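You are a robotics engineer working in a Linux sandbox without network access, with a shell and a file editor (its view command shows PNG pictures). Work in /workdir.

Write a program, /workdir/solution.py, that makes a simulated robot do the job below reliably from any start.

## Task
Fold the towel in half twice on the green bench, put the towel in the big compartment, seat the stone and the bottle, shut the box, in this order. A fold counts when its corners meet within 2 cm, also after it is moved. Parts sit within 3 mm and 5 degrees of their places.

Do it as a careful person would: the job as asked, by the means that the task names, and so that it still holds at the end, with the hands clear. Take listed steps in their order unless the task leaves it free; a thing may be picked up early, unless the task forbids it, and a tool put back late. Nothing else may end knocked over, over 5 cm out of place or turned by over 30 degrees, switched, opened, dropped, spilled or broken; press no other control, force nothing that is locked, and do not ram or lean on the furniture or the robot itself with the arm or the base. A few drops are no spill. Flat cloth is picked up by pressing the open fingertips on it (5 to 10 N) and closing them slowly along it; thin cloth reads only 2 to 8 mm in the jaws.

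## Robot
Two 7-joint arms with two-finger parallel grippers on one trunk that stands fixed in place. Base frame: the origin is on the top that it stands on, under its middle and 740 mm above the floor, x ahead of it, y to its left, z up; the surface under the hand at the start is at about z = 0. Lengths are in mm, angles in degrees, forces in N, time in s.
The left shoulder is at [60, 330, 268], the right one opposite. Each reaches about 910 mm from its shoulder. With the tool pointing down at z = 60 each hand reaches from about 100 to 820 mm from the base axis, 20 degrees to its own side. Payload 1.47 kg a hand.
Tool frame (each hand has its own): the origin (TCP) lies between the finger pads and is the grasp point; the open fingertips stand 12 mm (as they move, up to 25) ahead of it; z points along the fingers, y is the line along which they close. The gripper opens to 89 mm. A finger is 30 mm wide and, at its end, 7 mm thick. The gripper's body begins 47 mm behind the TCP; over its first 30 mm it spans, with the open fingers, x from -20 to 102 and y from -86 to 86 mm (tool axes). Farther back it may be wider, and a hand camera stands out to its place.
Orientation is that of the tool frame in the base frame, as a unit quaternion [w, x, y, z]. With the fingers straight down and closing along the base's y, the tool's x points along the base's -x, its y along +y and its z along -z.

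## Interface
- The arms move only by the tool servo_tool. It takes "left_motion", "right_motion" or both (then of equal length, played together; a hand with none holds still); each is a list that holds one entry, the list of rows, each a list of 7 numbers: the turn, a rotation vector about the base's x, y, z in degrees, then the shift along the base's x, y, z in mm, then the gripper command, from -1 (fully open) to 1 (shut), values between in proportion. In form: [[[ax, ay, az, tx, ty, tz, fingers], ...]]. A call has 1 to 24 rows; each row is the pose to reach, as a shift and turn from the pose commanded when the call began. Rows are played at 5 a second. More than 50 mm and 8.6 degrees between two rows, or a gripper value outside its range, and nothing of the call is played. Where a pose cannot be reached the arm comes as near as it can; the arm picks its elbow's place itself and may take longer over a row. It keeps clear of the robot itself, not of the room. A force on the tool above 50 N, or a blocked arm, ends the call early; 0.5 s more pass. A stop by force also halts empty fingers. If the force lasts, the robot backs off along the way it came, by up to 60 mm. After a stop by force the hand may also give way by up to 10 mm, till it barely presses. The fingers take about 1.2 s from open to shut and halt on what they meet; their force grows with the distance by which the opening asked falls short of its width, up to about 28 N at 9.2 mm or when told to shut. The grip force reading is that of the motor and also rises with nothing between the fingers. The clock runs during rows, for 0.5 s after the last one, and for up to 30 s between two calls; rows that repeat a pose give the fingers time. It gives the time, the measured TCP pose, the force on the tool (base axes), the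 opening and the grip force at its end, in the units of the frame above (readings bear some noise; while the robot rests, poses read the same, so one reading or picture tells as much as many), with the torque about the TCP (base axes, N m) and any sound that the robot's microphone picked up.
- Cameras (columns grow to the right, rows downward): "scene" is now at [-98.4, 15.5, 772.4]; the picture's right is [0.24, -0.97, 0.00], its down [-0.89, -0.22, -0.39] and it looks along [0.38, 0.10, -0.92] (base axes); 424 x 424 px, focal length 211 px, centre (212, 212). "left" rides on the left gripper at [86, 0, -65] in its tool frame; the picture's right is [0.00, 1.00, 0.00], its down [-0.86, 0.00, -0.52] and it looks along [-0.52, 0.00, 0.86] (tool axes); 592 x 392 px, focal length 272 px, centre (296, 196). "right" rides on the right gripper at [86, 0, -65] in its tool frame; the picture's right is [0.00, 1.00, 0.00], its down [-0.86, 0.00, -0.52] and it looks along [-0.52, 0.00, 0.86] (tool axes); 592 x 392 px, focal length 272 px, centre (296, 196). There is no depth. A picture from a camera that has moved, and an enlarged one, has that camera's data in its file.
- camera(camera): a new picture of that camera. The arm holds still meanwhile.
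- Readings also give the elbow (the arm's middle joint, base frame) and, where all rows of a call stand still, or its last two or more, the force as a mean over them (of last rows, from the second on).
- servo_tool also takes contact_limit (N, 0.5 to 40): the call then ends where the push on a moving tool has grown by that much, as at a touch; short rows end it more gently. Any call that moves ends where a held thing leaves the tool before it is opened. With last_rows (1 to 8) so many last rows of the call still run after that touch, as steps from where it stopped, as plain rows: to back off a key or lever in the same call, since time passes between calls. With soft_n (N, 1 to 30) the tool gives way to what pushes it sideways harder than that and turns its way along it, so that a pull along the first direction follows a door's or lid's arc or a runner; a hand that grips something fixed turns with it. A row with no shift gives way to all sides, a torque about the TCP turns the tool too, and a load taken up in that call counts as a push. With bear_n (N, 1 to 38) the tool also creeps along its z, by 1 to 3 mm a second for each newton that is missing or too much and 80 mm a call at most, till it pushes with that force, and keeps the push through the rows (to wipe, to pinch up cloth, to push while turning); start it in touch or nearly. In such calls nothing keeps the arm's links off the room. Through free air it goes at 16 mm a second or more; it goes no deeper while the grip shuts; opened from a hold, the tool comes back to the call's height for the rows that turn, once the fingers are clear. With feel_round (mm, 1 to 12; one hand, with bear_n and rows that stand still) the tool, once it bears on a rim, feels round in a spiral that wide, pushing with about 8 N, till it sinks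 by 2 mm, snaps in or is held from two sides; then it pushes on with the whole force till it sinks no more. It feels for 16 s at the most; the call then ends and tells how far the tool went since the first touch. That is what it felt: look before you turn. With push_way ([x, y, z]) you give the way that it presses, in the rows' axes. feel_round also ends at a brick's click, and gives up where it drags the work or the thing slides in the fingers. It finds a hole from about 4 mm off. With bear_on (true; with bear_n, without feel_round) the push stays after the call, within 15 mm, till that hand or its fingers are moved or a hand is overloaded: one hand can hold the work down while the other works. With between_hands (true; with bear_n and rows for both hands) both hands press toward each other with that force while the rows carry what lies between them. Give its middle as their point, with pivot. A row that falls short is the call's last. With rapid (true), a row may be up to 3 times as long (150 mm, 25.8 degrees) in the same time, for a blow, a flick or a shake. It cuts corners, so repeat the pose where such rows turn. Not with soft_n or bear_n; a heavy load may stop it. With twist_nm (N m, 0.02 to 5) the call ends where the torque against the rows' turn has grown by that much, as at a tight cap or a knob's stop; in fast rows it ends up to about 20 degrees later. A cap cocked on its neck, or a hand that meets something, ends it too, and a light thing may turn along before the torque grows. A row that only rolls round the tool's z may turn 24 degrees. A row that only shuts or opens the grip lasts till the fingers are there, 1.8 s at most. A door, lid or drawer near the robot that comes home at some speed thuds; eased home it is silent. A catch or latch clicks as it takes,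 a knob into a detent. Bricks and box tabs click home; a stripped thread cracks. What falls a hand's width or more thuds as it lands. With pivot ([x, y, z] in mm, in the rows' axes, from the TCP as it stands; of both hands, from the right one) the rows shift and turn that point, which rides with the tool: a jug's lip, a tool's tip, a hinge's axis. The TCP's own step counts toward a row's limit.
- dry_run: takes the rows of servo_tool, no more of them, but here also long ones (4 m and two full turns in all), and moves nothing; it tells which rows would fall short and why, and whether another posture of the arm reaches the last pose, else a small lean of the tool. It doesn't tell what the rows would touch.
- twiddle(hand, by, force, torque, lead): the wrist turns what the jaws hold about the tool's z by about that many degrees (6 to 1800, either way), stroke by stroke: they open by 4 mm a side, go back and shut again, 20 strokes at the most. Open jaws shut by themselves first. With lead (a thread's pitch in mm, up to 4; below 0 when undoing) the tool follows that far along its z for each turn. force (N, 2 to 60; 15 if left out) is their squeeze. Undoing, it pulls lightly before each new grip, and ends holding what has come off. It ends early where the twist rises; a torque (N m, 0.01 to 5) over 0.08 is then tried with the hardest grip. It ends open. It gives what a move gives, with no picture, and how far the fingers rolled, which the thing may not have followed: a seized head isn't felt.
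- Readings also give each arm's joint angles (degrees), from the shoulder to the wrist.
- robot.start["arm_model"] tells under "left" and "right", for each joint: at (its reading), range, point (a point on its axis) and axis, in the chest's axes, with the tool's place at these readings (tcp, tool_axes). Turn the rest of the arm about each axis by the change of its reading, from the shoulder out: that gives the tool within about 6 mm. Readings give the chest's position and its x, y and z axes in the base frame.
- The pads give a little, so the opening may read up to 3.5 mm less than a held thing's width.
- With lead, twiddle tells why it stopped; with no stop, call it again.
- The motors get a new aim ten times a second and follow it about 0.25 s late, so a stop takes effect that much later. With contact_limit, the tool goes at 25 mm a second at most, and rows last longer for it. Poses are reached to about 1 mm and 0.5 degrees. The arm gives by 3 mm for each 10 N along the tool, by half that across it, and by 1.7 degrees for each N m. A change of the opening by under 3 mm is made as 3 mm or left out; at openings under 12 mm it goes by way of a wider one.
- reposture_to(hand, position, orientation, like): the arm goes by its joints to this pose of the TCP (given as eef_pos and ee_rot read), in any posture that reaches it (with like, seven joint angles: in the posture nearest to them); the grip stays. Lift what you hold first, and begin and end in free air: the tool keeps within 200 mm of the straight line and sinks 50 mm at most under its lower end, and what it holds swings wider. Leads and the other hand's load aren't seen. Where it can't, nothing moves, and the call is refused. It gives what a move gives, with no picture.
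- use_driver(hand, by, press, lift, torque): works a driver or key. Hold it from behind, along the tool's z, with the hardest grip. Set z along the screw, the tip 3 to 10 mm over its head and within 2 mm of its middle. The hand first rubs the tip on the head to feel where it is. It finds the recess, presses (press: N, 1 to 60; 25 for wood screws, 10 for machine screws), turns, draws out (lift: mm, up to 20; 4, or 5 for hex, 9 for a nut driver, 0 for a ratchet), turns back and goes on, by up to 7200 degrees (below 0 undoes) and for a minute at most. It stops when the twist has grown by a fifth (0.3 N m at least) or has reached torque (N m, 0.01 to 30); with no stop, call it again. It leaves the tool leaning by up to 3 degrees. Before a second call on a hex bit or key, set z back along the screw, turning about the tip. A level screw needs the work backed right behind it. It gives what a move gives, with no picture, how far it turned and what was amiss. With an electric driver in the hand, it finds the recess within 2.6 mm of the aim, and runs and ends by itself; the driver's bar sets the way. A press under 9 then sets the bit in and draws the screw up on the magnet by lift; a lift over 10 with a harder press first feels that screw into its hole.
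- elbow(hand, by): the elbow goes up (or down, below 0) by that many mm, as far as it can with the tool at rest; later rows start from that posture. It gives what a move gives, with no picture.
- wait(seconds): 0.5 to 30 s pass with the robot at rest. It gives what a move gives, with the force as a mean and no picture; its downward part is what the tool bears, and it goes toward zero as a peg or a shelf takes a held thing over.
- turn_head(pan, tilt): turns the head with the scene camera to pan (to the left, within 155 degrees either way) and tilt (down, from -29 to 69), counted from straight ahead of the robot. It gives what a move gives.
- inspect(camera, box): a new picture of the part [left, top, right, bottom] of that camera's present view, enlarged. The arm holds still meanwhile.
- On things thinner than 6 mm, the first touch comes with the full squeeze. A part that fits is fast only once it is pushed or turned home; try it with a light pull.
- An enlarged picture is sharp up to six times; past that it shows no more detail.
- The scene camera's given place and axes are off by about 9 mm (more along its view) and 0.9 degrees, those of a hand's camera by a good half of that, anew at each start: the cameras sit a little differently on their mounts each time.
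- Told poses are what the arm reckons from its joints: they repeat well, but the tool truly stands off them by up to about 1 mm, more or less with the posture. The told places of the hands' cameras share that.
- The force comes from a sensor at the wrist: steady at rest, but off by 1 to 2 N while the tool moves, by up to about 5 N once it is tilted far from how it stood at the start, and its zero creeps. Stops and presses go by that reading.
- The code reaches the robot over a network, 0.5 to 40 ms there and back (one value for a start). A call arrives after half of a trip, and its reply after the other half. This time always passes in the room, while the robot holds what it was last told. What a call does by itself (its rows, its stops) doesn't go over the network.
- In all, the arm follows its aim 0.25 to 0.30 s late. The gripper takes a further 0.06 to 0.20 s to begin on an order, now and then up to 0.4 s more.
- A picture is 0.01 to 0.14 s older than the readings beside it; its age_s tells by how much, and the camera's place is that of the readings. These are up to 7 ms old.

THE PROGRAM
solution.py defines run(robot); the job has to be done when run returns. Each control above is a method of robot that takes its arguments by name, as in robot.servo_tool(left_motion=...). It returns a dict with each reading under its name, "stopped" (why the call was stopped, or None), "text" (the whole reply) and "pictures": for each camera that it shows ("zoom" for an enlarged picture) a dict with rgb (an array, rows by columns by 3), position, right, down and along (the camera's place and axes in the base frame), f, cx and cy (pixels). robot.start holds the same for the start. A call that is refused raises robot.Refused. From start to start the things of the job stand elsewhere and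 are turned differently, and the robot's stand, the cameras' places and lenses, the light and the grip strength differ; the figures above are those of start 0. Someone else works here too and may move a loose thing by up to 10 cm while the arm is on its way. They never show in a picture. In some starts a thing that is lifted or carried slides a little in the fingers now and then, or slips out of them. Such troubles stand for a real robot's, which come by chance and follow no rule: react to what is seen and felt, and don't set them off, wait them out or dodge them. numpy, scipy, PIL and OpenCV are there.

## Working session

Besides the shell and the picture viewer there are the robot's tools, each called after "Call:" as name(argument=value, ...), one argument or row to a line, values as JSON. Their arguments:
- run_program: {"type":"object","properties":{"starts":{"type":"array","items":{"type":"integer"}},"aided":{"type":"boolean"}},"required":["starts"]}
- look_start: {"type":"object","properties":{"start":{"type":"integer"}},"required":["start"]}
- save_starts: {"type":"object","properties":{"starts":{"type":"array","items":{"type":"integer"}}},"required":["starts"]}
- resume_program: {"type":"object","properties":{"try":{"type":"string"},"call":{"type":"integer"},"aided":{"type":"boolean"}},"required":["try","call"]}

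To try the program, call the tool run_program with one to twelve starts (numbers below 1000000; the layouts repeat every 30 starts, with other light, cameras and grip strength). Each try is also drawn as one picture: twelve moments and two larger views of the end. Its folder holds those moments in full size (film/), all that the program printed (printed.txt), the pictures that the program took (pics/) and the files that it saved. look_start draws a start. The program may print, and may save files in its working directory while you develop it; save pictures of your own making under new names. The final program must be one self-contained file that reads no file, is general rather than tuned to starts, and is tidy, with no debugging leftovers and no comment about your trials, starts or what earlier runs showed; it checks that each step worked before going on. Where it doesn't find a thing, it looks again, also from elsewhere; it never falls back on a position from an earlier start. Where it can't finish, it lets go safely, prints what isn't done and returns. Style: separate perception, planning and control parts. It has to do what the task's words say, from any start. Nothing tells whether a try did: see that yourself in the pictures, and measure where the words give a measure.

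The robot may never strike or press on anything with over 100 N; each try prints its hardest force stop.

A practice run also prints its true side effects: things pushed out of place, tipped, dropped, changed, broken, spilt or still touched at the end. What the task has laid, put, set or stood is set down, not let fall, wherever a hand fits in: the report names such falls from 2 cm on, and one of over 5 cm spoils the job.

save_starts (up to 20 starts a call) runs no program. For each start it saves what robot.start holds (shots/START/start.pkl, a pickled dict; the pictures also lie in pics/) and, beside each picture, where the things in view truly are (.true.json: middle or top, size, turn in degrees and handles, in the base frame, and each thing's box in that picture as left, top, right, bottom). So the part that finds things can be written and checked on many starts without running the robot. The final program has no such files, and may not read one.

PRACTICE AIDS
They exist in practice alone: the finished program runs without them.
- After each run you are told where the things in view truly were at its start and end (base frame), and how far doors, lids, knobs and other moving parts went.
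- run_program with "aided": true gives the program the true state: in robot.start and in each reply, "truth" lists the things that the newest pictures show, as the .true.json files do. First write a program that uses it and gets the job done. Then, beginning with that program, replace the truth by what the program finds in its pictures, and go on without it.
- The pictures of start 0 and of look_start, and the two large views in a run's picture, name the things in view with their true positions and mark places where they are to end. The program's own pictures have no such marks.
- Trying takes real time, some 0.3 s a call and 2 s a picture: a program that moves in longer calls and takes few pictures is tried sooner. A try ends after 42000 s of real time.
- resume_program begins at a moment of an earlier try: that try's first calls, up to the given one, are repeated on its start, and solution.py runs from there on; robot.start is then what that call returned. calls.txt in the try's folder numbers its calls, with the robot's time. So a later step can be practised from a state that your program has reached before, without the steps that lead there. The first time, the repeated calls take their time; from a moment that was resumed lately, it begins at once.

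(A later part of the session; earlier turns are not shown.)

Call:
resume_program(
  try="039_start19",
  call=121,
  aided=true,
)

```text
start 19: the program ran to its end; ended at 317 s after 7 calls; force stops 0; side effects: shop towel is still touched; picture: runs/057_start19/film.png
truly, at the start (base frame, mm): towel middle [291.0, -171.0, 14.0], its own corners [[273.0, -173.0, 1.0], [237.0, -217.0, 13.0], [243.0, -240.0, 10.0], [372.0, -79.0, 1.0]], 30% lying open; green bench top [314.0, -164.0, 0.0], turned -87.0 degrees; cleaning kit box middle [255.0, -574.0, 31.0], turned -89.0 degrees; oilstone middle [37.0, 219.0, 13.0], turned 171.0 degrees; dropper bottle middle [377.0, -21.0, 23.0], turned -50.0 degrees; kit box lid middle [258.0, 199.0, 20.0], turned 176.0 degrees
truly, at the end (base frame, mm): towel middle [269.0, -172.0, 4.0], its own corners [[108.0, -146.0, 2.0], [106.0, -157.0, 1.0], [348.0, -318.0, 9.0], [356.0, -312.0, 1.0]], 50% lying open; green bench top [314.0, -164.0, 0.0], turned -87.0 degrees; cleaning kit box middle [255.0, -574.0, 31.0], turned -89.0 degrees; oilstone middle [37.0, 219.0, 13.0], turned 171.0 degrees; kit box lid middle [258.0, 199.0, 20.0], turned 176.0 degrees
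{'hands': ['right']}
TOWEL start open 0.5 top 19.0 [[295, -5, 2], [292, 5, 1], [1, 3, 8], [-1, -3, 1]] dist [10, 11, 291, 292, 295, 296]
Jaw(hand='right', side=np.float64(1.0), lean=0.0) [ 351.5 -314.5  146.3] None
                                                         ~~~^^^^^^^^
  File "solution.py", line 2288, in rep
    P = arms.pose(hand); zoom(place, cam, target, 75., tag)
                         ~~~~^^^^^^^^^^^^^^^^^^^^^^^^^^^^^^
  File "solution.py", line 2265, in zoom
    v = place.eyes.last[hand]; p = v.project(target); k = r / v.pixel_size(target)
        ~~~~~~~~~~~~~~~^^^^^^
KeyError: 'left'
```

```bash
cd /workdir && python3 - <<'E'
s=open('dev/e7.py').read()
s=s.replace("print(jaw, ref, side_cam(place, cam, target, ref[2] + 90 * side, arms.joints(hand)))","c = side_cam(place, cam, target, ref[2] + 90 * side, arms.joints(hand)); print(jaw, ref, c)")
s=s.replace("zoom(place, cam, target, 75., tag)","(zoom(place, cam, target, 75., tag) if c is not None else snap(place, hand, [146, 30, 446, 330], tag))")
open('dev/e7.py','w').write(s)
E
python3 dev/build.py dev/tail.py dev/res.py dev/side.py dev/e7.py
echo '[{"hands":["left"]},{"hands":["left"],"W":80,"inner":60,"anchor":1,"h":2}]' > dev/queue.json
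```

```text
(no output)
```

Call:
resume_program(
  try="039_start19",
  call=121,
  aided=true,
)

```text
start 19: the program ran to its end; ended at 328 s after 24 calls; force stops 0; side effects: shop towel is still touched; picture: runs/058_start19/film.png
truly, at the start (base frame, mm): towel middle [291.0, -171.0, 14.0], its own corners [[273.0, -173.0, 1.0], [237.0, -217.0, 13.0], [243.0, -240.0, 10.0], [372.0, -79.0, 1.0]], 30% lying open; green bench top [314.0, -164.0, 0.0], turned -87.0 degrees; cleaning kit box middle [255.0, -574.0, 31.0], turned -89.0 degrees; oilstone middle [37.0, 219.0, 13.0], turned 171.0 degrees; dropper bottle middle [377.0, -21.0, 23.0], turned -50.0 degrees; kit box lid middle [258.0, 199.0, 20.0], turned 176.0 degrees
truly, at the end (base frame, mm): towel middle [265.0, -167.0, 11.0], its own corners [[108.0, -146.0, 2.0], [105.0, -157.0, 1.0], [338.0, -293.0, 41.0], [340.0, -290.0, 46.0]], 44% lying open; green bench top [314.0, -164.0, 0.0], turned -87.0 degrees; big compartment top [224.0, -575.0, 6.0], turned -89.0 degrees; cleaning kit box middle [255.0, -574.0, 31.0], turned -89.0 degrees; oilstone middle [37.0, 219.0, 13.0], turned 171.0 degrees; dropper bottle middle [532.0, -574.0, 14.0], turned -85.0 degrees; kit box lid middle [258.0, 199.0, 20.0], turned 176.0 degrees
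{'hands': ['left']}
TOWEL start open 0.5 top 19.0 [[295, -5, 2], [292, 5, 1], [1, 3, 8], [-1, -3, 1]] dist [10, 11, 291, 292, 295, 296]
Jaw(hand='left', side=np.float64(1.0), lean=0.0) [ 351.5 -314.5  146.3] None
down w 47.9 tip 1.3 F [-0.4  0.7 -5.5] M [113.6 -63.4 -12.9] [[2, 5, 9], [-2, -4, 1]]
w38 w 38.9 tip 1.7 F [ 0.  -3.3 -6. ] M [207.7 -70.1  56.9] [[3, 6, 7], [-2, -5, 1]]
w29 w 27.7 tip 2.0 F [-0.7 -3.3 -7.5] M [213.5  16.3 -18.8] [[11, 7, 1], [6, -6, 1]]
w19 w 18.7 tip 2.0 F [-0.9 -3.3 -7.2] M [155.4  15.7   1.6] [[23, 2, 6], [16, -9, 1]]
w10 w 10.8 tip 1.7 F [-0.4 -2.4 -7.7] M [49.9  1.6 10.3] [[36, 1, 7], [30, -10, 1]]
w0 w 3.2 tip 4.6 F [ 1.5  1.8 -9.6] M [-130.4    2.3   10. ] [[50, -1, 5], [41, -8, 1]]
z20 w 2.5 tip 11.7 F [0.1 0.  0.1] M [30.6 -9.7  8.4] [[43, -8, 3], [29, -14, 8]]
z60 w 2.5 tip 52.2 F [-0.1 -0.1  0.2] M [33.3 13.8  1.8] [[23, -10, 41], [23, -14, 46]]
```

View /workdir/runs/058_start19/strip.png

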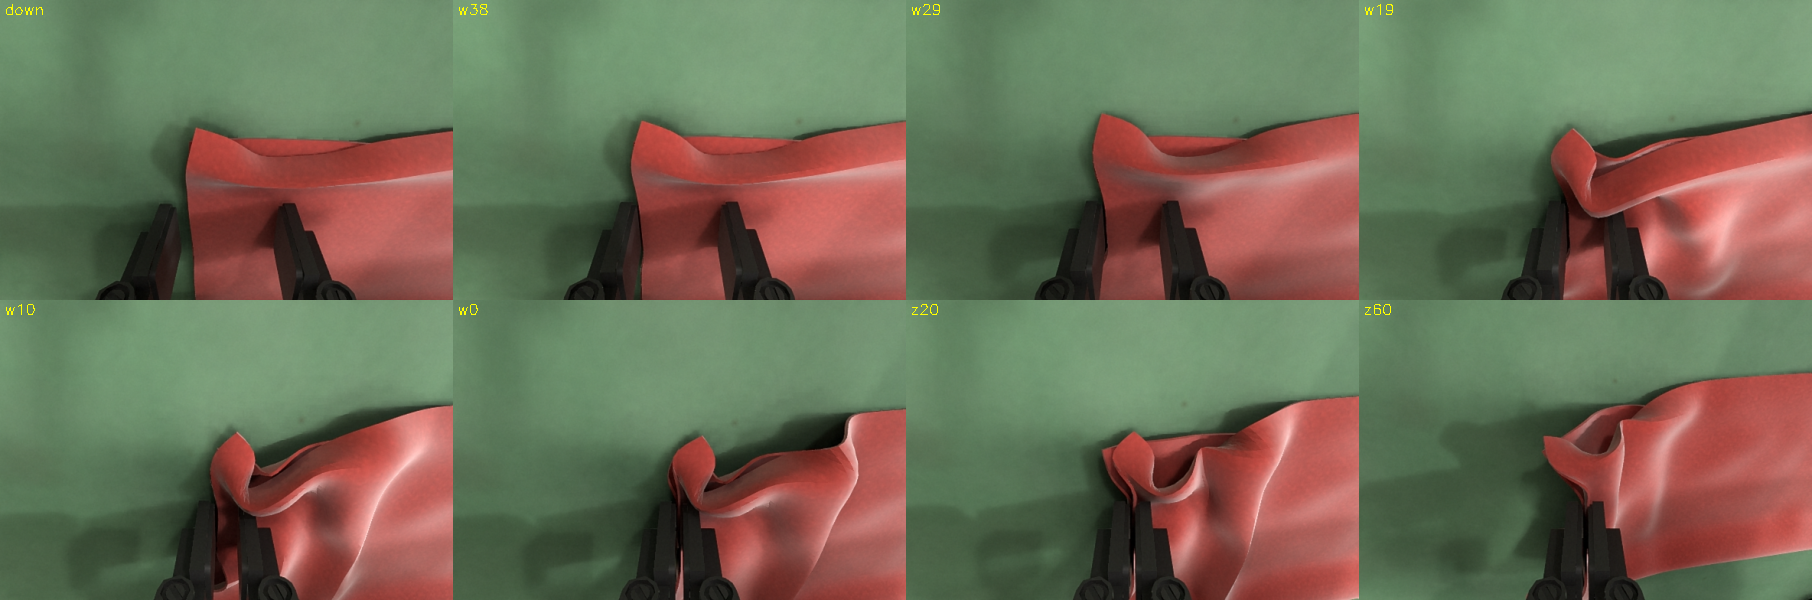

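```bash
cd /workdir && python3 - <<'E'
s=open('dev/e7.py').read()
s=s.replace("for s in (-side,)","for s in (side * V.get('cs', 1),)")
s=s.replace("    edges = np.linspace(W, 0, 6)","""    h0 = V.get('h', 3.)
    for hh in V.get('sweep', []):
        V['h'] = hh; z = arms.pose(hand).outward([0, 0, tip_length(W)])[2] - 1.5
        arms.play({hand: [bp(jaw, W, z)] * 4}, bear_n=V.get('F', 6.), bear_on=True)
        P = arms.pose(hand); F = (arms.force(hand) - f0) @ P.axes; M = 1000 * (np.array(arms.reply[hand + '_moment']) - m0) @ P.axes
        print('h', hh, 'tips z', P.outward([[0, s * (W / 2 + 3.5), tip_length(W)] for s in (-1, 1)])[:, 2].round(2).tolist(), 'F', F, 'y', ((M[0] + tip_length(W) * F[1]) / F[2]).round(1))
    edges = np.linspace(W, 0, 6)""")
open('dev/e7.py','w').write(s)
E
python3 dev/build.py dev/tail.py dev/res.py dev/side.py dev/e7.py
echo '[{"hands":["right"],"F":9,"sweep":[2.5,2,1.5,1,0.5,0,1.5]},{"hands":["right"],"W":70,"inner":55,"anchor":1,"h":1.5,"F":9}]' > dev/queue.json
```

```text
(no output)
```

Call:
resume_program(
  try="039_start19",
  call=121,
  aided=true,
)

```text
start 19: the program ran to its end; ended at 331 s after 29 calls; force stops 0; side effects: shop towel is still touched; picture: runs/059_start19/film.png
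truly, at the start (base frame, mm): towel middle [291.0, -171.0, 14.0], its own corners [[273.0, -173.0, 1.0], [237.0, -217.0, 13.0], [243.0, -240.0, 10.0], [372.0, -79.0, 1.0]], 30% lying open; green bench top [314.0, -164.0, 0.0], turned -87.0 degrees; cleaning kit box middle [255.0, -574.0, 31.0], turned -89.0 degrees; oilstone middle [37.0, 219.0, 13.0], turned 171.0 degrees; dropper bottle middle [377.0, -21.0, 23.0], turned -50.0 degrees; kit box lid middle [258.0, 199.0, 20.0], turned 176.0 degrees
truly, at the end (base frame, mm): towel middle [265.0, -173.0, 9.0], its own corners [[109.0, -145.0, 2.0], [106.0, -156.0, 1.0], [329.0, -304.0, 53.0], [347.0, -310.0, 2.0]], 48% lying open; green bench top [314.0, -164.0, 0.0], turned -87.0 degrees; cleaning kit box middle [255.0, -574.0, 31.0], turned -89.0 degrees; oilstone middle [37.0, 219.0, 13.0], turned 171.0 degrees; kit box lid middle [258.0, 199.0, 20.0], turned 176.0 degrees
{'hands': ['right'], 'F': 9, 'sweep': [2.5, 2, 1.5, 1, 0.5, 0, 1.5]}
TOWEL start open 0.5 top 19.0 [[295, -5, 2], [292, 5, 1], [1, 3, 8], [-1, -3, 1]] dist [10, 11, 291, 292, 295, 296]
Jaw(hand='right', side=np.float64(-1.0), lean=0.0) [ 351.5 -314.5  146.3] None
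down w 49.7 tip 0.7 F [-2.  -0.2 -9.4] M [-162.  -165.7   57.4] [[2, 5, 9], [-2, -4, 1]]
h 2.5 tips z [1.76, -0.75] F [-1.5  0.8 -8.9] y 24.9
h 2 tips z [1.86, -0.06] F [-0.6  1.4 -8.8] y 19.3
h 1.5 tips z [1.86, -0.06] F [ 1.   0.6 -8.1] y 8.8
h 1 tips z [0.96, -0.18] F [ 1.7 -1.6 -9.3] y -20.6
h 0.5 tips z [1.38, 0.59] F [ 1.6 -1.2 -7.7] y -27.0
h 0 tips z [1.26, 1.31] F [ 1.8 -1.8 -9.9] y -23.3
h 1.5 tips z [1.36, 0.03] F [ 1.4 -1.3 -8.3] y -28.3
w38 w 38.2 tip 0.8 F [  0.1  -2.  -12.4] M [269.1 -10.8   9.6] [[3, 6, 6], [-2, -5, 1]]
w29 w 28.4 tip 1.0 F [ -0.5  -0.5 -11.7] M [213.6 -58.2   2.9] [[9, 5, 1], [6, -10, 1]]
w19 w 18.7 tip 0.7 F [-0.6  0.5 -8.8] M [80.4 -5.7  0.4] [[18, 3, 3], [4, -20, 12]]
w10 w 12.2 tip 0.9 F [ -1.1   1.8 -10.4] M [-41.7  -7.9   0.9] [[15, 1, 6], [8, -23, 11]]
w0 w 11.5 tip 1.4 F [ 0.3  3.  -9.9] M [-221.2  -87.4  -40.5] [[20, 0, 5], [13, -23, 10]]
z20 w 11.5 tip 14.9 F [-0.  -0.4 -0. ] M [-66.5   9.7   9.3] [[22, 3, 15], [25, -14, 27]]
z60 w 11.5 tip 54.6 F [ 0.3 -0.1  0.2] M [ -8.2 -28.6  14.6] [[25, 4, 53], [6, -1, 2]]
```

Call:
resume_program(
  try="039_start19",
  call=121,
  aided=true,
)

```text
start 19: the program ran to its end; ended at 322 s after 22 calls; force stops 0; side effects: shop towel is still touched; picture: runs/060_start19/film.png
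truly, at the start (base frame, mm): towel middle [291.0, -171.0, 14.0], its own corners [[273.0, -173.0, 1.0], [237.0, -217.0, 13.0], [243.0, -240.0, 10.0], [372.0, -79.0, 1.0]], 30% lying open; green bench top [314.0, -164.0, 0.0], turned -87.0 degrees; cleaning kit box middle [255.0, -574.0, 31.0], turned -89.0 degrees; oilstone middle [37.0, 219.0, 13.0], turned 171.0 degrees; dropper bottle middle [377.0, -21.0, 23.0], turned -50.0 degrees; kit box lid middle [258.0, 199.0, 20.0], turned 176.0 degrees
truly, at the end (base frame, mm): towel middle [267.0, -173.0, 20.0], its own corners [[112.0, -146.0, 3.0], [108.0, -157.0, 3.0], [297.0, -283.0, 56.0], [316.0, -271.0, 44.0]], 43% lying open; green bench top [314.0, -164.0, 0.0], turned -87.0 degrees; big compartment top [224.0, -575.0, 6.0], turned -89.0 degrees; cleaning kit box middle [255.0, -574.0, 31.0], turned -89.0 degrees; oilstone middle [37.0, 219.0, 13.0], turned 171.0 degrees; kit box lid middle [258.0, 199.0, 20.0], turned 176.0 degrees
{'hands': ['right'], 'W': 70, 'inner': 55, 'anchor': 1, 'h': 1.5, 'F': 9}
TOWEL start open 0.5 top 19.0 [[295, -5, 2], [292, 5, 1], [1, 3, 8], [-1, -3, 1]] dist [10, 11, 291, 292, 295, 296]
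Jaw(hand='right', side=np.float64(-1.0), lean=0.0) [ 351.5 -314.5  146.3] None
down w 70.9 tip 0.7 F [ -3.   -1.6 -10.8] M [ 183.4 -121.3   12.8] [[2, 5, 10], [-2, -4, 1]]
w56 w 57.2 tip 0.5 F [ -1.2   2.6 -10.5] M [ -31.1 -137.   -67.5] [[0, 3, 5], [-4, -8, 1]]
w42 w 40.3 tip 0.6 F [  1.8   2.3 -10.7] M [-102.4  -28.8  -29.7] [[7, 1, 20], [6, -12, 1]]
w28 w 25.6 tip 0.6 F [  0.2   3.3 -10.7] M [-97.1 -91.4   3.8] [[13, -1, 17], [26, -9, 1]]
w14 w 14.4 tip 0.8 F [ 0.8  3.1 -9.9] M [-25.1 -56.7 -15.9] [[34, 4, 6], [41, -13, 1]]
w0 w 4.7 tip 1.0 F [  0.6   1.2 -10.5] M [ 24.9  17.9 -12.6] [[59, 3, 4], [51, -13, 1]]
z20 w 4.3 tip 15.8 F [ 0.3 -0.1  0.3] M [-16.6 -23.2  13.7] [[62, 5, 19], [54, -16, 4]]
z60 w 4.3 tip 55.5 F [-0.1 -0.3  0.5] M [-41.5  29.    6.2] [[63, 4, 56], [54, -16, 44]]
```

```bash
cd /workdir && python3 dev/cat.py 059 060
```

```text
(no output)
```

View /workdir/dev/m.png

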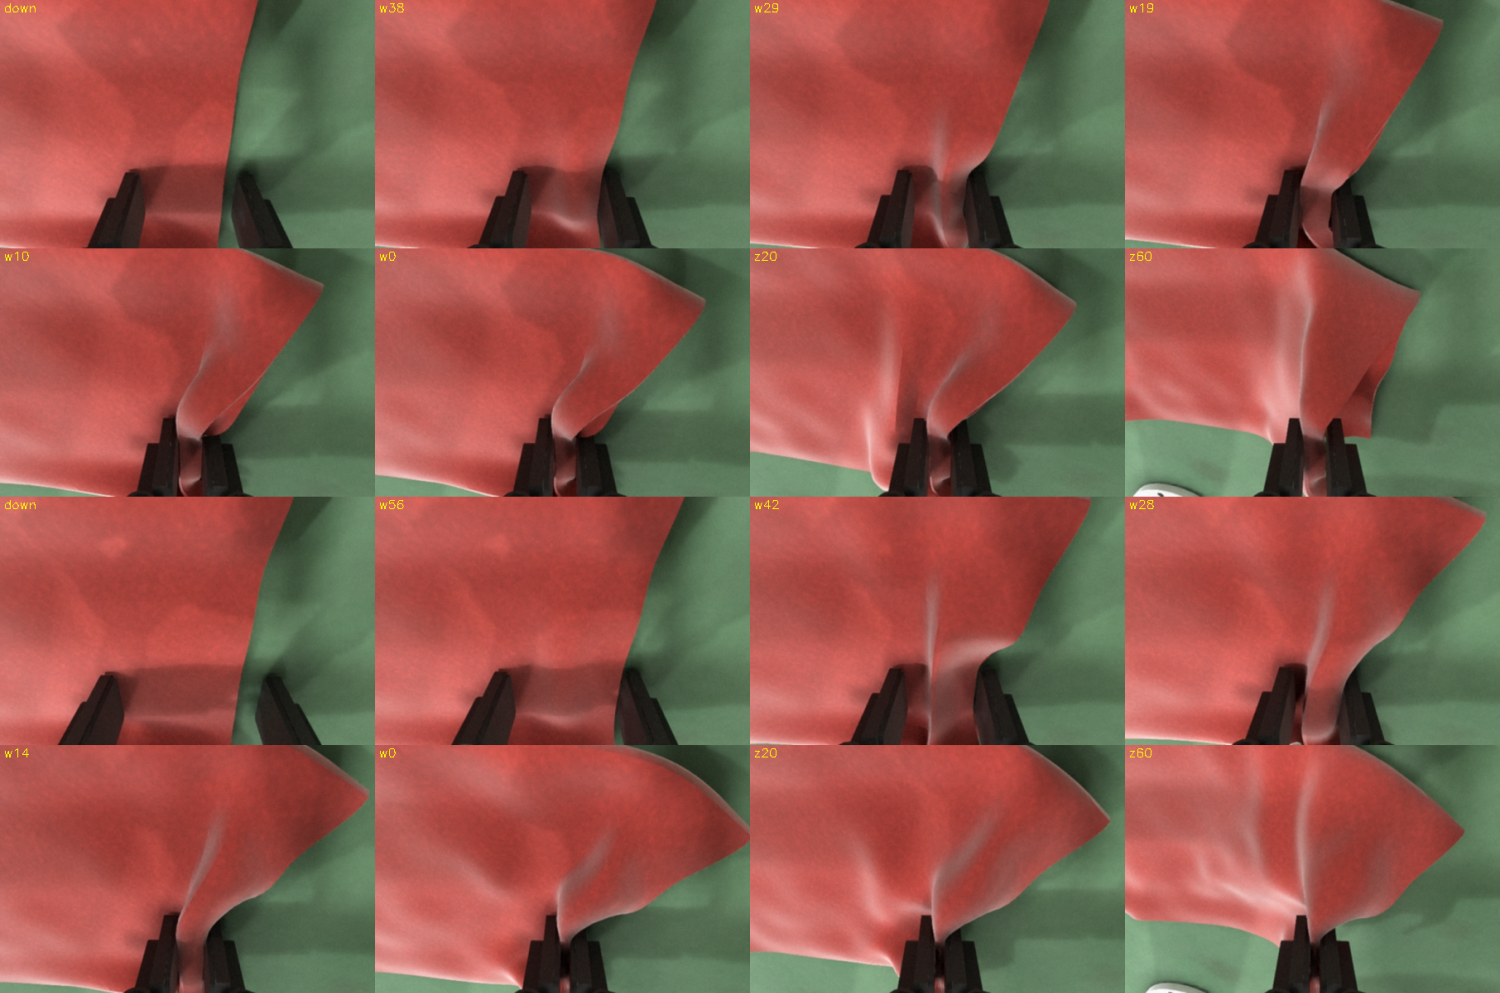

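```bash
cd /workdir && python3 - <<'E'
s=open('dev/e6.py').read()
s=s.replace("course, approach = f._choose(folded_holds(T, stroke, station));","""holds = folded_holds(T, stroke, station)
    if V.get('inset'):
        holds = [Hold(Stroke('quarter', (np.sign(sum(h.stroke.offsets)) * (V['inset'] - 76.25),), HALF_SIDE), [placed(h.bites[int(sum(h.stroke.offsets) > 0)], 0., np.sign(sum(h.stroke.offsets)) * (V['inset'] - 48))]) for h in holds]
        Stroke.next_holds = lambda s, frames: [Hold(STOW, [placed(frames, 17.0, -np.sign(s.offsets[0]) * (17.0 - HALF_SIDE / 2), -45 * np.sign(s.offsets[0]))])] if s.kind == 'quarter' else []
    holds = [holds[i] for i in V.get('ends', (0, 1))]
    course, approach = f._choose(holds);""")
s=s.replace("h = f.hands[int(sum(course.stroke.offsets) > 0)]","h = f.hands[-int(sum(course.stroke.offsets) > 0)]")
s=s.replace("side = -np.sign(sum(course.stroke.offsets))","side = -np.sign(sum(course.stroke.offsets)) * (-1 if V.get('inset') else 1)")
s=s.replace("snap(place, h, None, f'k{i+1}')","zoom(place, 'scene', at_height(placed(st, 60.)[:2], 90.), 230., f'k{i+1}'); snap(place, h, None, f'k{i+1}')")
open('dev/e6.py','w').write(s)
E
python3 dev/build.py dev/tail.py dev/res.py dev/side.py dev/bite2.py dev/e6.py
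echo '[{"way":[[-90,290],[30,235],[150,160],[235,100],[130,80],[45,9]],"inset":66,"W":68,"inner":52,"h":2,"F":8,"anchor":0.6,"snaps":[0,2,3]}]' > dev/queue.json
```

```text
(no output)
```

Call:
resume_program(
  try="039_start19",
  call=121,
  aided=true,
)

```text
start 19: the program ran to its end; ended at 354 s after 31 calls; force stops 0; side effects: none; picture: runs/061_start19/film.png
truly, at the start (base frame, mm): towel middle [291.0, -171.0, 14.0], its own corners [[273.0, -173.0, 1.0], [237.0, -217.0, 13.0], [243.0, -240.0, 10.0], [372.0, -79.0, 1.0]], 30% lying open; green bench top [314.0, -164.0, 0.0], turned -87.0 degrees; cleaning kit box middle [255.0, -574.0, 31.0], turned -89.0 degrees; oilstone middle [37.0, 219.0, 13.0], turned 171.0 degrees; dropper bottle middle [377.0, -21.0, 23.0], turned -50.0 degrees; kit box lid middle [258.0, 199.0, 20.0], turned 176.0 degrees
truly, at the end (base frame, mm): towel middle [364.0, -74.0, 6.0], its own corners [[306.0, -129.0, 5.0], [299.0, -140.0, 3.0], [298.0, -169.0, 4.0], [273.0, -130.0, 1.0]], 29% lying open; green bench top [314.0, -164.0, 0.0], turned -87.0 degrees; big compartment top [224.0, -575.0, 6.0], turned -89.0 degrees; cleaning kit box middle [255.0, -574.0, 31.0], turned -89.0 degrees; oilstone middle [37.0, 219.0, 13.0], turned 171.0 degrees; dropper bottle middle [532.0, -574.0, 14.0], turned -85.0 degrees; kit box lid middle [258.0, 199.0, 20.0], turned 176.0 degrees
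{'way': [[-90, 290], [30, 235], [150, 160], [235, 100], [130, 80], [45, 9]], 'inset': 66, 'W': 68, 'inner': 52, 'h': 2, 'F': 8, 'anchor': 0.6, 'snaps': [0, 2, 3]}
(Jaw(hand='left', side=1, lean=0.0),) [264. -66.   0.] (np.float64(-10.25),)
TOWEL start open 0.5 top 19.0 [[-8, -56, 2], [-4, -67, 1], [287, -63, 8], [288, -56, 1]] dist [10, 11, 291, 292, 295, 296]
TOWEL bit [4.0] open 0.46 top 28.0 [[-6, -35, 1], [-13, -41, 5], [278, -64, 4], [281, -56, 1]] dist [9, 10, 285, 288, 292, 294]
TOWEL hang open 0.08 top 311.0 [[-112, -51, 292], [-116, -52, 307], [-94, -78, 25], [-106, -58, 9]] dist [16, 28, 269, 283, 284, 298]
TOWEL k1 open 0.16 top 258.0 [[6, -49, 229], [-3, -50, 242], [-25, -70, 1], [-84, -47, 1]] dist [16, 63, 231, 243, 245, 254]
TOWEL k2 open 0.29 top 182.0 [[127, -50, 153], [117, -50, 165], [21, -107, 4], [-6, -70, 1]] dist [16, 46, 192, 196, 203, 206]
TOWEL k3 open 0.39 top 124.0 [[211, -50, 93], [201, -50, 107], [34, -103, 4], [10, -64, 1]] dist [17, 46, 203, 205, 219, 221]
TOWEL k4 open 0.32 top 103.0 [[104, -45, 78], [97, -49, 85], [34, -103, 4], [10, -64, 1]] dist [11, 46, 116, 117, 122, 123]
TOWEL landed open 0.29 top 35.0 [[23, -52, 5], [12, -51, 11], [12, -96, 4], [-13, -57, 1]] dist [13, 28, 37, 45, 46, 46]
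TOWEL end open 0.29 top 30.0 [[20, -56, 5], [13, -67, 3], [12, -96, 4], [-13, -57, 1]] dist [13, 28, 29, 33, 41, 46]
calls 31 ['right', 'scene']
```

```bash
cd /workdir && python3 dev/cat.py 061
```

```text
(no output)
```

View /workdir/dev/m.png

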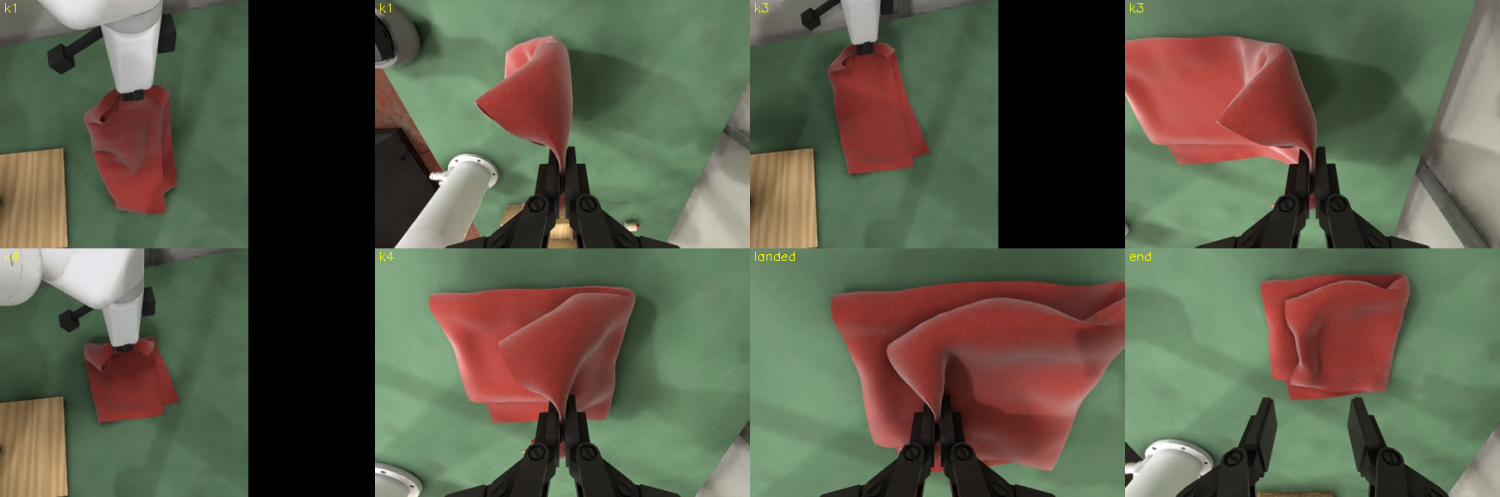

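```bash
cd /workdir && cat >> dev/side.py <<'E'
def smooth(place, jaw, frame, V):
    """Anchor finger at frame, the other one sweeps ahead."""
    arms, hand = place.arms, jaw.hand; w0, w1, h = V.get('w0', 14.), V.get('w1', 88.), V.get('sh', 2.5)
    def P(w, z): return jaw.pose(np.r_[placed(frame, w / 2 + 3.5), z, np.degrees(np.arctan2(h, w + 7))], w)
    arms.grip({hand: w0}); arms.move({hand: P(w0, 60.)}); arms.move({hand: P(w0, 22.)}, settle=1); arms.move({hand: P(w0, 7.)}, step=6., contact_limit=5.)
    ws = np.r_[[w0] * 3, np.linspace(w0, w1, 11)[1:], w1]
    arms.play({hand: [P(w, 7.) for w in ws]}, {hand: ws}, bear_n=V.get('sF', 5.))
    arms.move({hand: P(w1, 110.)}, step=20.)
E
python3 - <<'E'
s=open('/workdir/dev/e4.py').read()
s=s.replace("np.arctan2(3., w + 7)","np.arctan2(V.get('h', 2.), w + 7)")
s=s.replace("    place.find_towel(placed(out, -70.","""    for a, yy, t in V.get('wipes', []):
        smooth(place, jaw, placed(out, a, side * yy, side * t), V); snap(place, hand, None, 'wiped'); tw('wiped', out)
    place.find_towel(placed(out, -70.""")
s=s.replace("keep(place, stroke, station);","snap(place, [h for h in HANDS if np.abs(arms.joints(h) - resting_posture(h)).max() > 3][0], None, 'final'); keep(place, stroke, station);")
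open('/workdir/dev/e4.py','w').write(s)
E
python3 dev/build.py dev/tail.py dev/res.py dev/side.py dev/e4.py
echo '[{"inset":66,"W":60,"inner":45,"h":2,"F":8,"anchor":0.7,"land":45,"end":-1,"wipes":[[-95,66,0],[-85,30,-10],[-85,120,10]]}]' > dev/queue.json
```

```text
(no output)
```

Call:
resume_program(
  try="039_start19",
  call=121,
  aided=true,
)

```text
start 19: the program ran to its end; ended at 372 s after 43 calls; force stops 0; side effects: none; picture: runs/062_start19/film.png
truly, at the start (base frame, mm): towel middle [291.0, -171.0, 14.0], its own corners [[273.0, -173.0, 1.0], [237.0, -217.0, 13.0], [243.0, -240.0, 10.0], [372.0, -79.0, 1.0]], 30% lying open; green bench top [314.0, -164.0, 0.0], turned -87.0 degrees; cleaning kit box middle [255.0, -574.0, 31.0], turned -89.0 degrees; oilstone middle [37.0, 219.0, 13.0], turned 171.0 degrees; dropper bottle middle [377.0, -21.0, 23.0], turned -50.0 degrees; kit box lid middle [258.0, 199.0, 20.0], turned 176.0 degrees
truly, at the end (base frame, mm): towel middle [333.0, -213.0, 6.0], its own corners [[360.0, -298.0, 9.0], [365.0, -315.0, 7.0], [351.0, -319.0, 1.0], [358.0, -308.0, 1.0]], 26% lying open; green bench top [314.0, -164.0, 0.0], turned -87.0 degrees; big compartment top [224.0, -575.0, 6.0], turned -89.0 degrees; cleaning kit box middle [255.0, -574.0, 31.0], turned -89.0 degrees; oilstone middle [37.0, 219.0, 13.0], turned 171.0 degrees; dropper bottle middle [532.0, -574.0, 14.0], turned -85.0 degrees; kit box lid middle [258.0, 199.0, 20.0], turned 176.0 degrees
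{'inset': 66, 'W': 60, 'inner': 45, 'h': 2, 'F': 8, 'anchor': 0.7, 'land': 45, 'end': -1, 'wipes': [[-95, 66, 0], [-85, 30, -10], [-85, 120, 10]]}
Jaw(hand='left', side=1, lean=0.0) 59.8746643656211 1.0
TOWEL start open 0.5 top 19.0 [[-295, 5, 2], [-292, -5, 1], [-1, -3, 8], [1, 3, 1]] dist [10, 11, 291, 292, 295, 296]
TOWEL bit 3.2 open 0.45 top 29.0 [[-283, 23, 4], [-294, 17, 7], [-6, -3, 5], [-3, 5, 1]] dist [9, 13, 279, 281, 289, 292]
TOWEL apex open 0.3 top 137.0 [[-172, 21, 114], [-187, 15, 126], [-6, -3, 6], [-3, 5, 1]] dist [10, 19, 200, 205, 218, 223]
TOWEL late open 0.26 top 82.0 [[-89, 23, 60], [-104, 19, 74], [-6, -3, 7], [-3, 5, 1]] dist [10, 20, 102, 106, 121, 125]
TOWEL landed open 0.25 top 35.0 [[-68, 24, 14], [-65, 5, 22], [-8, -5, 10], [-3, 6, 1]] dist [15, 20, 59, 66, 66, 69]
TOWEL open open 0.26 top 40.0 [[-79, 25, 23], [-58, 0, 40], [-14, -5, 6], [-10, 5, 1]] dist [12, 36, 56, 62, 73, 75]
TOWEL end open 0.25 top 42.0 [[-70, 31, 33], [-59, 5, 42], [-14, -5, 6], [-10, 5, 1]] dist [12, 30, 58, 64, 72, 73]
TOWEL wiped open 0.25 top 39.0 [[-4, 23, 14], [9, 11, 22], [-2, 0, 3], [1, 8, 1]] dist [9, 19, 20, 23, 24, 25]
TOWEL wiped open 0.26 top 39.0 [[-2, 21, 8], [13, 9, 6], [3, -3, 1], [3, 10, 1]] dist [11, 13, 14, 17, 19, 26]
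TOWEL wiped open 0.26 top 30.0 [[-2, 18, 9], [12, 7, 7], [2, -4, 1], [2, 9, 1]] dist [12, 13, 13, 16, 18, 24]
calls 43
```

```bash
cd /workdir && python3 dev/cat.py 062
```

```text
(no output)
```

View /workdir/dev/m.png

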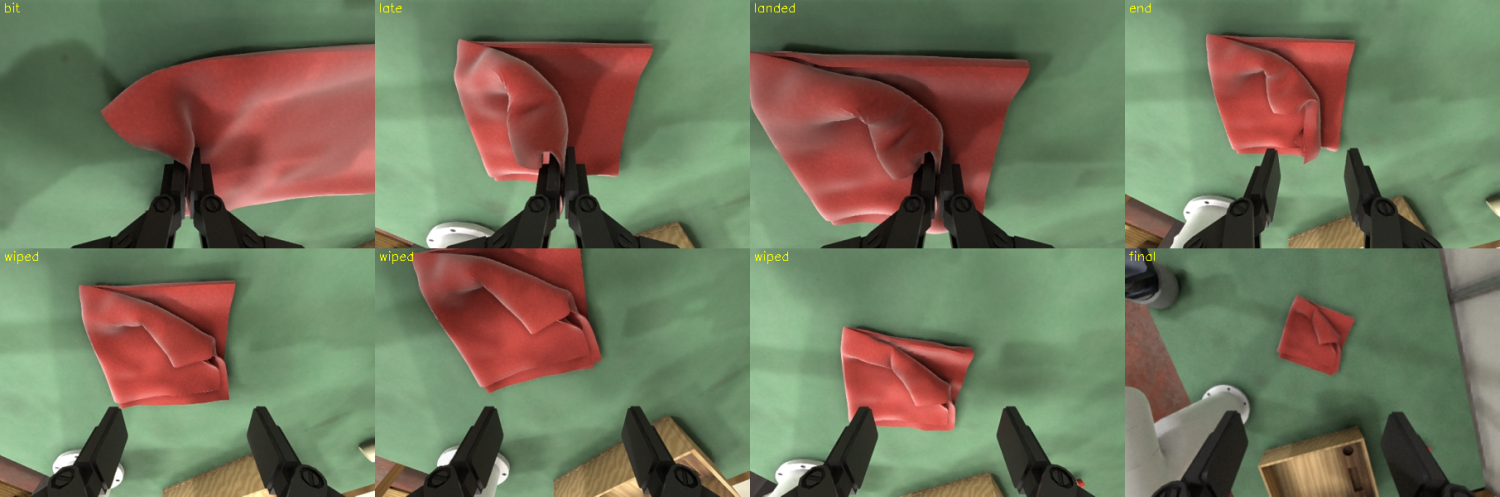

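```bash
cd /workdir && cat > dev/e8.py <<'E'
def run(robot):
  try:
    V = pop_variant(); print(V)
    place, (stroke, station) = restore(robot, V.get('state', '039_start19/s121.pkl')); arms = place.arms
    T = place.towel = Towel([place.eyes.look(V.get('cam', 'right'))], place.bench)
    K = KK(); room = place.room.without('towel'); W, inner = V.get('W', 56.), V.get('inner', 42.); opts = []
    for end, hands in itertools.product(V.get('ends', (1, -1)), (HANDS, HANDS[::-1])):
        near, far = ([2, 3], [0, 1])[::end]
        a, b = K[near, :2].mean(0), K[far, :2].mean(0); ref = np.r_[a, heading(b - a)]; L = norm(b - a)
        side = int(np.sign((T.prism.centre - a) @ left_of(b - a))); leans = V.get('leans', (0., 16.))
        stance = (Jaw(hands[0], -side, leans[0]), Jaw(hands[1], side, leans[1]))
        def S(along, z, tilt=0., ref=ref, side=side): return np.array([np.r_[placed(ref, along, side * y), z, tilt] for y in V.get('ys', (30., 130.))])
        joints = {j.hand: upright_posture(j.hand, j.pose(s)) for j, s in zip(stance, S(15, 0))}
        m = -99 if np.isnan(list(joints.values())).any() else way_margin(stance, joints, [S(15, 0), S(L / 2, 115), S(L - 30, 5)], room)
        opts.append((m, stance, S, ref, L, side))
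    print([round(float(o[0])) for o in opts]); m, stance, S, ref, L, side = max(opts, key=lambda o: o[0]); out = placed(ref, L); print(stance, side)
    f = Folder(place, Packer(place)); f.stance = stance; hs = f.hands
    approach = plan_approach(Course(HALVE, stance, ref, [S(inner - W / 2, 0.)], [], 0), place.room.without(*SEATS))
    tw('start', out)
    place.rest(other(approach[0][0])); arms.grip(dict.fromkeys(hs, W))
    for hand, joints in approach: place.go(hand, joints)
    def play(states, ws=None, **o): arms.play({h: [f._poses(s, max(w, 3.))[h] for s, w in zip(states, [3.] * len(states) if ws is None else ws)] for h in hs}, None if ws is None else dict.fromkeys(hs, ws), **o)
    def B(w, z): return S(inner - W / 2 + V.get('anchor', .7) * (W - w) / 2, z, min(np.degrees(np.arctan2(V.get('h', 2.), w + 7)), 6))
    arms.move(f._poses(B(W, 40.), W), step=20., settle=1); arms.move(f._poses(B(W, 6.), W), step=6., contact_limit=6.)
    ws = np.r_[[W] * 4, np.linspace(W, 0, 11)[1:], 0]; play([B(w, 6.) for w in ws], ws, bear_n=V.get('F', 8.))
    snap(place, hs[0], None, 'bit'); tw(f'bit {[arms.width(h) for h in hs]}', out)
    a0 = inner - W / 2 + V.get('anchor', .7) * W / 2; a1 = L - V.get('land', 42.); H = V.get('H', 100.); et = V.get('tilt', 0.)
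    def arc(s): return S(a0 + (a1 - a0) * (1 - np.cos(np.pi * s)) / 2, 9 + H * np.sin(np.pi * s) ** V.get('pow', 1.4), et * s)
    play([arc(s) for s in np.linspace(0, .8, 17)[1:]]); tw('late', out)
    play([arc(s) for s in np.linspace(.8, 1, 6)[1:]]); snap(place, hs[0], None, 'landed'); tw('landed', out)
    ws = np.linspace(0, 50., 4)[1:]; play([S(a1 + V.get('fwd', 0.) * w, 9., et) for w in ws], ws)
    arms.move(f._poses(S(a1, 70.), 50.), step=20.); snap(place, hs[0], None, 'released'); tw('released', out)
    for a, h in V.get('wipes', []):
        def P(w, z): return S(L + a + w / 2 + 3.5, z, np.degrees(np.arctan2(h, w + 7)))
        arms.grip(dict.fromkeys(hs, 14.)); arms.move(f._poses(P(14., 70.), 14.)); arms.move(f._poses(P(14., 22.), 14.), step=20., settle=1); arms.move(f._poses(P(14., 8.), 14.), step=6., contact_limit=5.)
        ws = np.r_[[14.] * 3, np.linspace(14, 88, 11)[1:], 88]; play([P(w, 8.) for w in ws], ws, bear_n=V.get('sF', 5.))
        arms.move(f._poses(P(88., 80.), 88.), step=20.); snap(place, hs[0], None, 'wiped'); tw('wiped', out)
    f.let_go(88.)
    place.find_towel(placed(out, -70., side * 70.)[:2]); cam = [h for h in HANDS if np.abs(arms.joints(h) - resting_posture(h)).max() > 3][0]; snap(place, cam, None, 'final'); keep(place, stroke, station); print('calls', _S['calls'], cam)
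  except Exception: print(traceback.format_exc()[-300:])
E
python3 dev/build.py dev/tail.py dev/res.py dev/side.py dev/e8.py
echo '[{"wipes":[[-92,2.5]]}]' > dev/queue.json
```

```text
(no output)
```

Call:
resume_program(
  try="039_start19",
  call=121,
  aided=true,
)

```text
start 19: the program ran to its end; ended at 330 s after 11 calls; force stops 0; side effects: shop towel is still touched; picture: runs/063_start19/film.png
truly, at the start (base frame, mm): towel middle [291.0, -171.0, 14.0], its own corners [[273.0, -173.0, 1.0], [237.0, -217.0, 13.0], [243.0, -240.0, 10.0], [372.0, -79.0, 1.0]], 30% lying open; green bench top [314.0, -164.0, 0.0], turned -87.0 degrees; cleaning kit box middle [255.0, -574.0, 31.0], turned -89.0 degrees; oilstone middle [37.0, 219.0, 13.0], turned 171.0 degrees; dropper bottle middle [377.0, -21.0, 23.0], turned -50.0 degrees; kit box lid middle [258.0, 199.0, 20.0], turned 176.0 degrees
truly, at the end (base frame, mm): towel middle [209.0, -132.0, 10.0], its own corners [[119.0, -132.0, 3.0], [112.0, -141.0, 4.0], [130.0, -177.0, 35.0], [150.0, -167.0, 20.0]], 24% lying open; green bench top [314.0, -164.0, 0.0], turned -87.0 degrees; cleaning kit box middle [255.0, -574.0, 31.0], turned -89.0 degrees; oilstone middle [37.0, 219.0, 13.0], turned 171.0 degrees; dropper bottle middle [532.0, -574.0, 14.0], turned -85.0 degrees; kit box lid middle [258.0, 199.0, 20.0], turned 176.0 degrees
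{'wipes': [[-92, 2.5]]}
[-335, -7, -322, -128]
(Jaw(hand='right', side=1, lean=0.0), Jaw(hand='left', side=-1, lean=16.0)) -1
TOWEL start open 0.5 top 19.0 [[2, -5, 2], [-2, 5, 1], [-293, 3, 8], [-294, -3, 1]] dist [10, 11, 291, 292, 295, 296]
TOWEL bit [10.1, 8.3] open 0.44 top 29.0 [[-4, -21, 3], [-6, -10, 4], [-265, 3, 12], [-267, -10, 3]] dist [11, 16, 260, 261, 262, 263]
TOWEL late open 0.26 top 81.0 [[-2, -22, 1], [-3, -10, 2], [-51, 9, 69], [-62, -9, 54]] dist [12, 26, 78, 81, 84, 89]
      ~~~~~~~~~^^^^^^^^^^^^^^^^^^^^^^^^^^^^^^^^^^^^^^^^^^^^^^^^^^^^^^^^^^^^^^^^^^^^^^^^^^^^^^^^^^^^^^^^^^^^^^^^^^^^^^^^^^^^^^^^^^^^^^^^^^^^^^^^^^^^^^^^^^^^^^^^^^^^^^^^^^^^^^^^^^^^^
  File "solution.py", line 1572, in play
    raise Trouble(stopped or "out of reach")
<run_path>.Trouble: out of reach
```

```bash
cd /workdir && cat runs/063*/log.txt; python3 dev/cat.py 063
```

```text
[11 329s] TEXT right hand out of reach, approached as far as the arm can: row 4 (row 4: the arm would meet the robot's body; short by 8.0 mm and 0.0 degrees)
[11 330s] TROUBLE out of reach
```

View /workdir/dev/m.png

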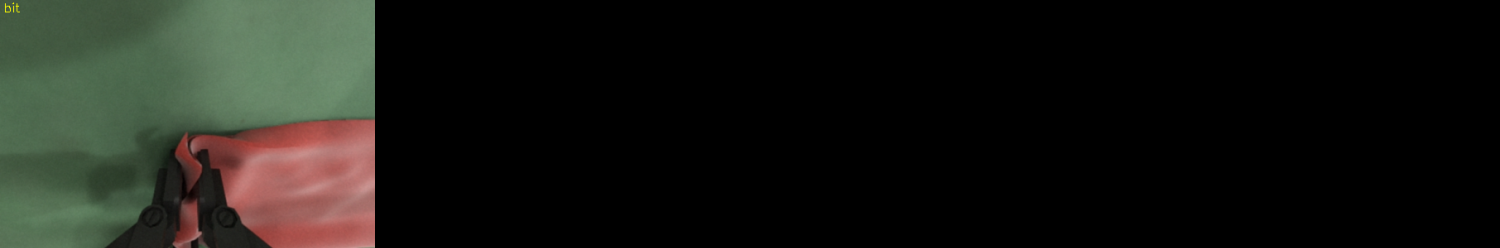

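```bash
cd /workdir && python3 - <<'E'
s=open('/workdir/dev/e4.py').read()
s=s.replace("def pose(jaw, along, z, tilt=0., w=3., y=y): return jaw.pose(np.r_[placed(ref, along, y), z, tilt], max(w, 3.))","def pose(jaw, along, z, tilt=0., w=3., tw_=0., y=y): return jaw.pose(np.r_[placed(ref, along, y, -side * tw_), z, tilt], max(w, 3.))\n    TW = lambda s: np.interp(s, np.linspace(0, 1, len(V.get('twist', [0, 0]))), V.get('twist', [0, 0]))")
s=s.replace("90 * np.sin(np.pi * s) + 10, et * s)","90 * np.sin(np.pi * s) + 10, et * s, 3., TW(s))")
s=s.replace("** V.get('pow', 1.4), et * s)","** V.get('pow', 1.4), et * s, 3., TW(s))")
s=s.replace("* w / 2, et, w) for w in ws]","* w / 2, et, w, TW(1)) for w in ws]")
s=s.replace("np.linspace(0, .5, 11)","np.linspace(0, .5, 15)").replace("np.linspace(.8, 1, 6)","np.linspace(.8, 1, 12)")
s=s.replace("snap(place, hand, None, 'bit'); ","").replace("; tw('apex', out)","; snap(place, hand, None, 'apex')").replace("; tw('late', out)","").replace("; tw('open', out)","")
open('/workdir/dev/e4.py','w').write(s)
E
python3 dev/build.py dev/tail.py dev/res.py dev/side.py dev/e4.py
echo '[{"inset":66,"W":54,"inner":40,"h":2,"F":8,"anchor":0.7,"land":42,"end":-1,"twist":[0,30,70,80,70,30],"wipes":[[-95,66,0],[-95,60,45],[-85,45,-20]]},{"inset":85,"W":54,"inner":40,"h":2,"F":8,"anchor":0.7,"land":42,"end":-1,"wipes":[[-95,85,0],[-100,70,45],[-100,85,-45]]}]' > dev/queue.json
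```

```text
(no output)
```

Call:
resume_program(
  try="039_start19",
  call=121,
  aided=true,
)

```text
start 19: the program ran to its end; ended at 321 s after 9 calls; force stops 0; side effects: shop towel is still touched; picture: runs/064_start19/film.png
truly, at the start (base frame, mm): towel middle [291.0, -171.0, 14.0], its own corners [[273.0, -173.0, 1.0], [237.0, -217.0, 13.0], [243.0, -240.0, 10.0], [372.0, -79.0, 1.0]], 30% lying open; green bench top [314.0, -164.0, 0.0], turned -87.0 degrees; cleaning kit box middle [255.0, -574.0, 31.0], turned -89.0 degrees; oilstone middle [37.0, 219.0, 13.0], turned 171.0 degrees; dropper bottle middle [377.0, -21.0, 23.0], turned -50.0 degrees; kit box lid middle [258.0, 199.0, 20.0], turned 176.0 degrees
truly, at the end (base frame, mm): towel middle [266.0, -172.0, 5.0], its own corners [[124.0, -136.0, 1.0], [113.0, -136.0, 6.0], [345.0, -315.0, 5.0], [351.0, -309.0, 1.0]], 46% lying open; green bench top [314.0, -164.0, 0.0], turned -87.0 degrees; big compartment top [224.0, -575.0, 6.0], turned -89.0 degrees; cleaning kit box middle [255.0, -574.0, 31.0], turned -89.0 degrees; oilstone middle [37.0, 219.0, 13.0], turned 171.0 degrees; dropper bottle middle [532.0, -574.0, 14.0], turned -85.0 degrees; kit box lid middle [258.0, 199.0, 20.0], turned 176.0 degrees
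{'inset': 66, 'W': 54, 'inner': 40, 'h': 2, 'F': 8, 'anchor': 0.7, 'land': 42, 'end': -1, 'twist': [0, 30, 70, 80, 70, 30], 'wipes': [[-95, 66, 0], [-95, 60, 45], [-85, 45, -20]]}
Jaw(hand='left', side=1, lean=0.0) 59.89457249049881 1.0
TOWEL start open 0.5 top 19.0 [[-295, 5, 2], [-292, -5, 1], [-1, -3, 8], [1, 3, 1]] dist [10, 11, 291, 292, 295, 296]
TOWEL bit 3.2 open 0.46 top 28.0 [[-288, 22, 1], [-297, 16, 6], [-5, -4, 5], [-3, 4, 1]] dist [9, 12, 284, 285, 293, 294]
 .5, 15)[1:]]}); snap(place, hand, None, 'apex')
    ~~~~~~~~~^^^^^^^^^^^^^^^^^^^^^^^^^^^^^^^^^^^^^^^^^^^^^^^^^^^^^^
  File "solution.py", line 1561, in play
    raise Trouble(f"a move was refused: {refusal}")
<run_path>.Trouble: a move was refused: row 1 steps farther than a row can; nothing moved
```

Call:
resume_program(
  try="039_start19",
  call=121,
  aided=true,
)

```text
start 19: the program ran to its end; ended at 374 s after 43 calls; force stops 0; side effects: none; picture: runs/065_start19/film.png
truly, at the start (base frame, mm): towel middle [291.0, -171.0, 14.0], its own corners [[273.0, -173.0, 1.0], [237.0, -217.0, 13.0], [243.0, -240.0, 10.0], [372.0, -79.0, 1.0]], 30% lying open; green bench top [314.0, -164.0, 0.0], turned -87.0 degrees; cleaning kit box middle [255.0, -574.0, 31.0], turned -89.0 degrees; oilstone middle [37.0, 219.0, 13.0], turned 171.0 degrees; dropper bottle middle [377.0, -21.0, 23.0], turned -50.0 degrees; kit box lid middle [258.0, 199.0, 20.0], turned 176.0 degrees
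truly, at the end (base frame, mm): towel middle [346.0, -199.0, 7.0], its own corners [[378.0, -273.0, 10.0], [370.0, -299.0, 9.0], [348.0, -308.0, 1.0], [354.0, -302.0, 1.0]], 26% lying open; green bench top [314.0, -164.0, 0.0], turned -87.0 degrees; big compartment top [224.0, -575.0, 6.0], turned -89.0 degrees; cleaning kit box middle [255.0, -574.0, 31.0], turned -89.0 degrees; oilstone middle [37.0, 219.0, 13.0], turned 171.0 degrees; dropper bottle middle [532.0, -574.0, 14.0], turned -85.0 degrees; kit box lid middle [258.0, 199.0, 20.0], turned 176.0 degrees
{'inset': 85, 'W': 54, 'inner': 40, 'h': 2, 'F': 8, 'anchor': 0.7, 'land': 42, 'end': -1, 'wipes': [[-95, 85, 0], [-100, 70, 45], [-100, 85, -45]]}
Jaw(hand='left', side=-1, lean=0.0) 68.55776866492967 1.0
TOWEL start open 0.5 top 19.0 [[-295, 5, 2], [-292, -5, 1], [-1, -3, 8], [1, 3, 1]] dist [10, 11, 291, 292, 295, 296]
TOWEL bit 3.2 open 0.45 top 28.0 [[-299, 23, 6], [-302, 10, 2], [-6, -2, 6], [-3, 6, 1]] dist [10, 15, 294, 296, 296, 298]
TOWEL landed open 0.25 top 44.0 [[-80, 33, 11], [-51, 10, 44], [-7, -3, 7], [-4, 7, 1]] dist [12, 49, 59, 64, 81, 81]
TOWEL end open 0.25 top 50.0 [[-57, 48, 50], [-51, 11, 44], [-9, -2, 6], [-7, 7, 1]] dist [10, 38, 58, 62, 81, 82]
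TOWEL wiped open 0.26 top 36.0 [[-17, 13, 21], [0, -1, 18], [-11, -3, 5], [-7, 7, 1]] dist [11, 17, 20, 22, 23, 24]
TOWEL wiped open 0.26 top 40.0 [[-19, 47, 11], [5, 24, 11], [-9, 7, 11], [-5, 13, 1]] dist [13, 18, 22, 33, 38, 41]
TOWEL wiped open 0.26 top 38.0 [[-1, 49, 10], [7, 23, 9], [-7, 3, 1], [-5, 12, 1]] dist [8, 18, 25, 27, 39, 47]
calls 43
```

```bash
cd /workdir && python3 dev/cat.py 064 065
```

```text
Traceback (most recent call last):
  File "/workdir/dev/cat.py", line 2, in <module>
    ims=[cv2.imread(glob.glob(f'/workdir/runs/{r}_start*/strip.png')[0]) for r in sys.argv[1:]]
                    ~~~~~~~~~~~~~~~~~~~~~~~~~~~~~~~~~~~~~~~~~~~~~~~~^^^
IndexError: list index out of range
```

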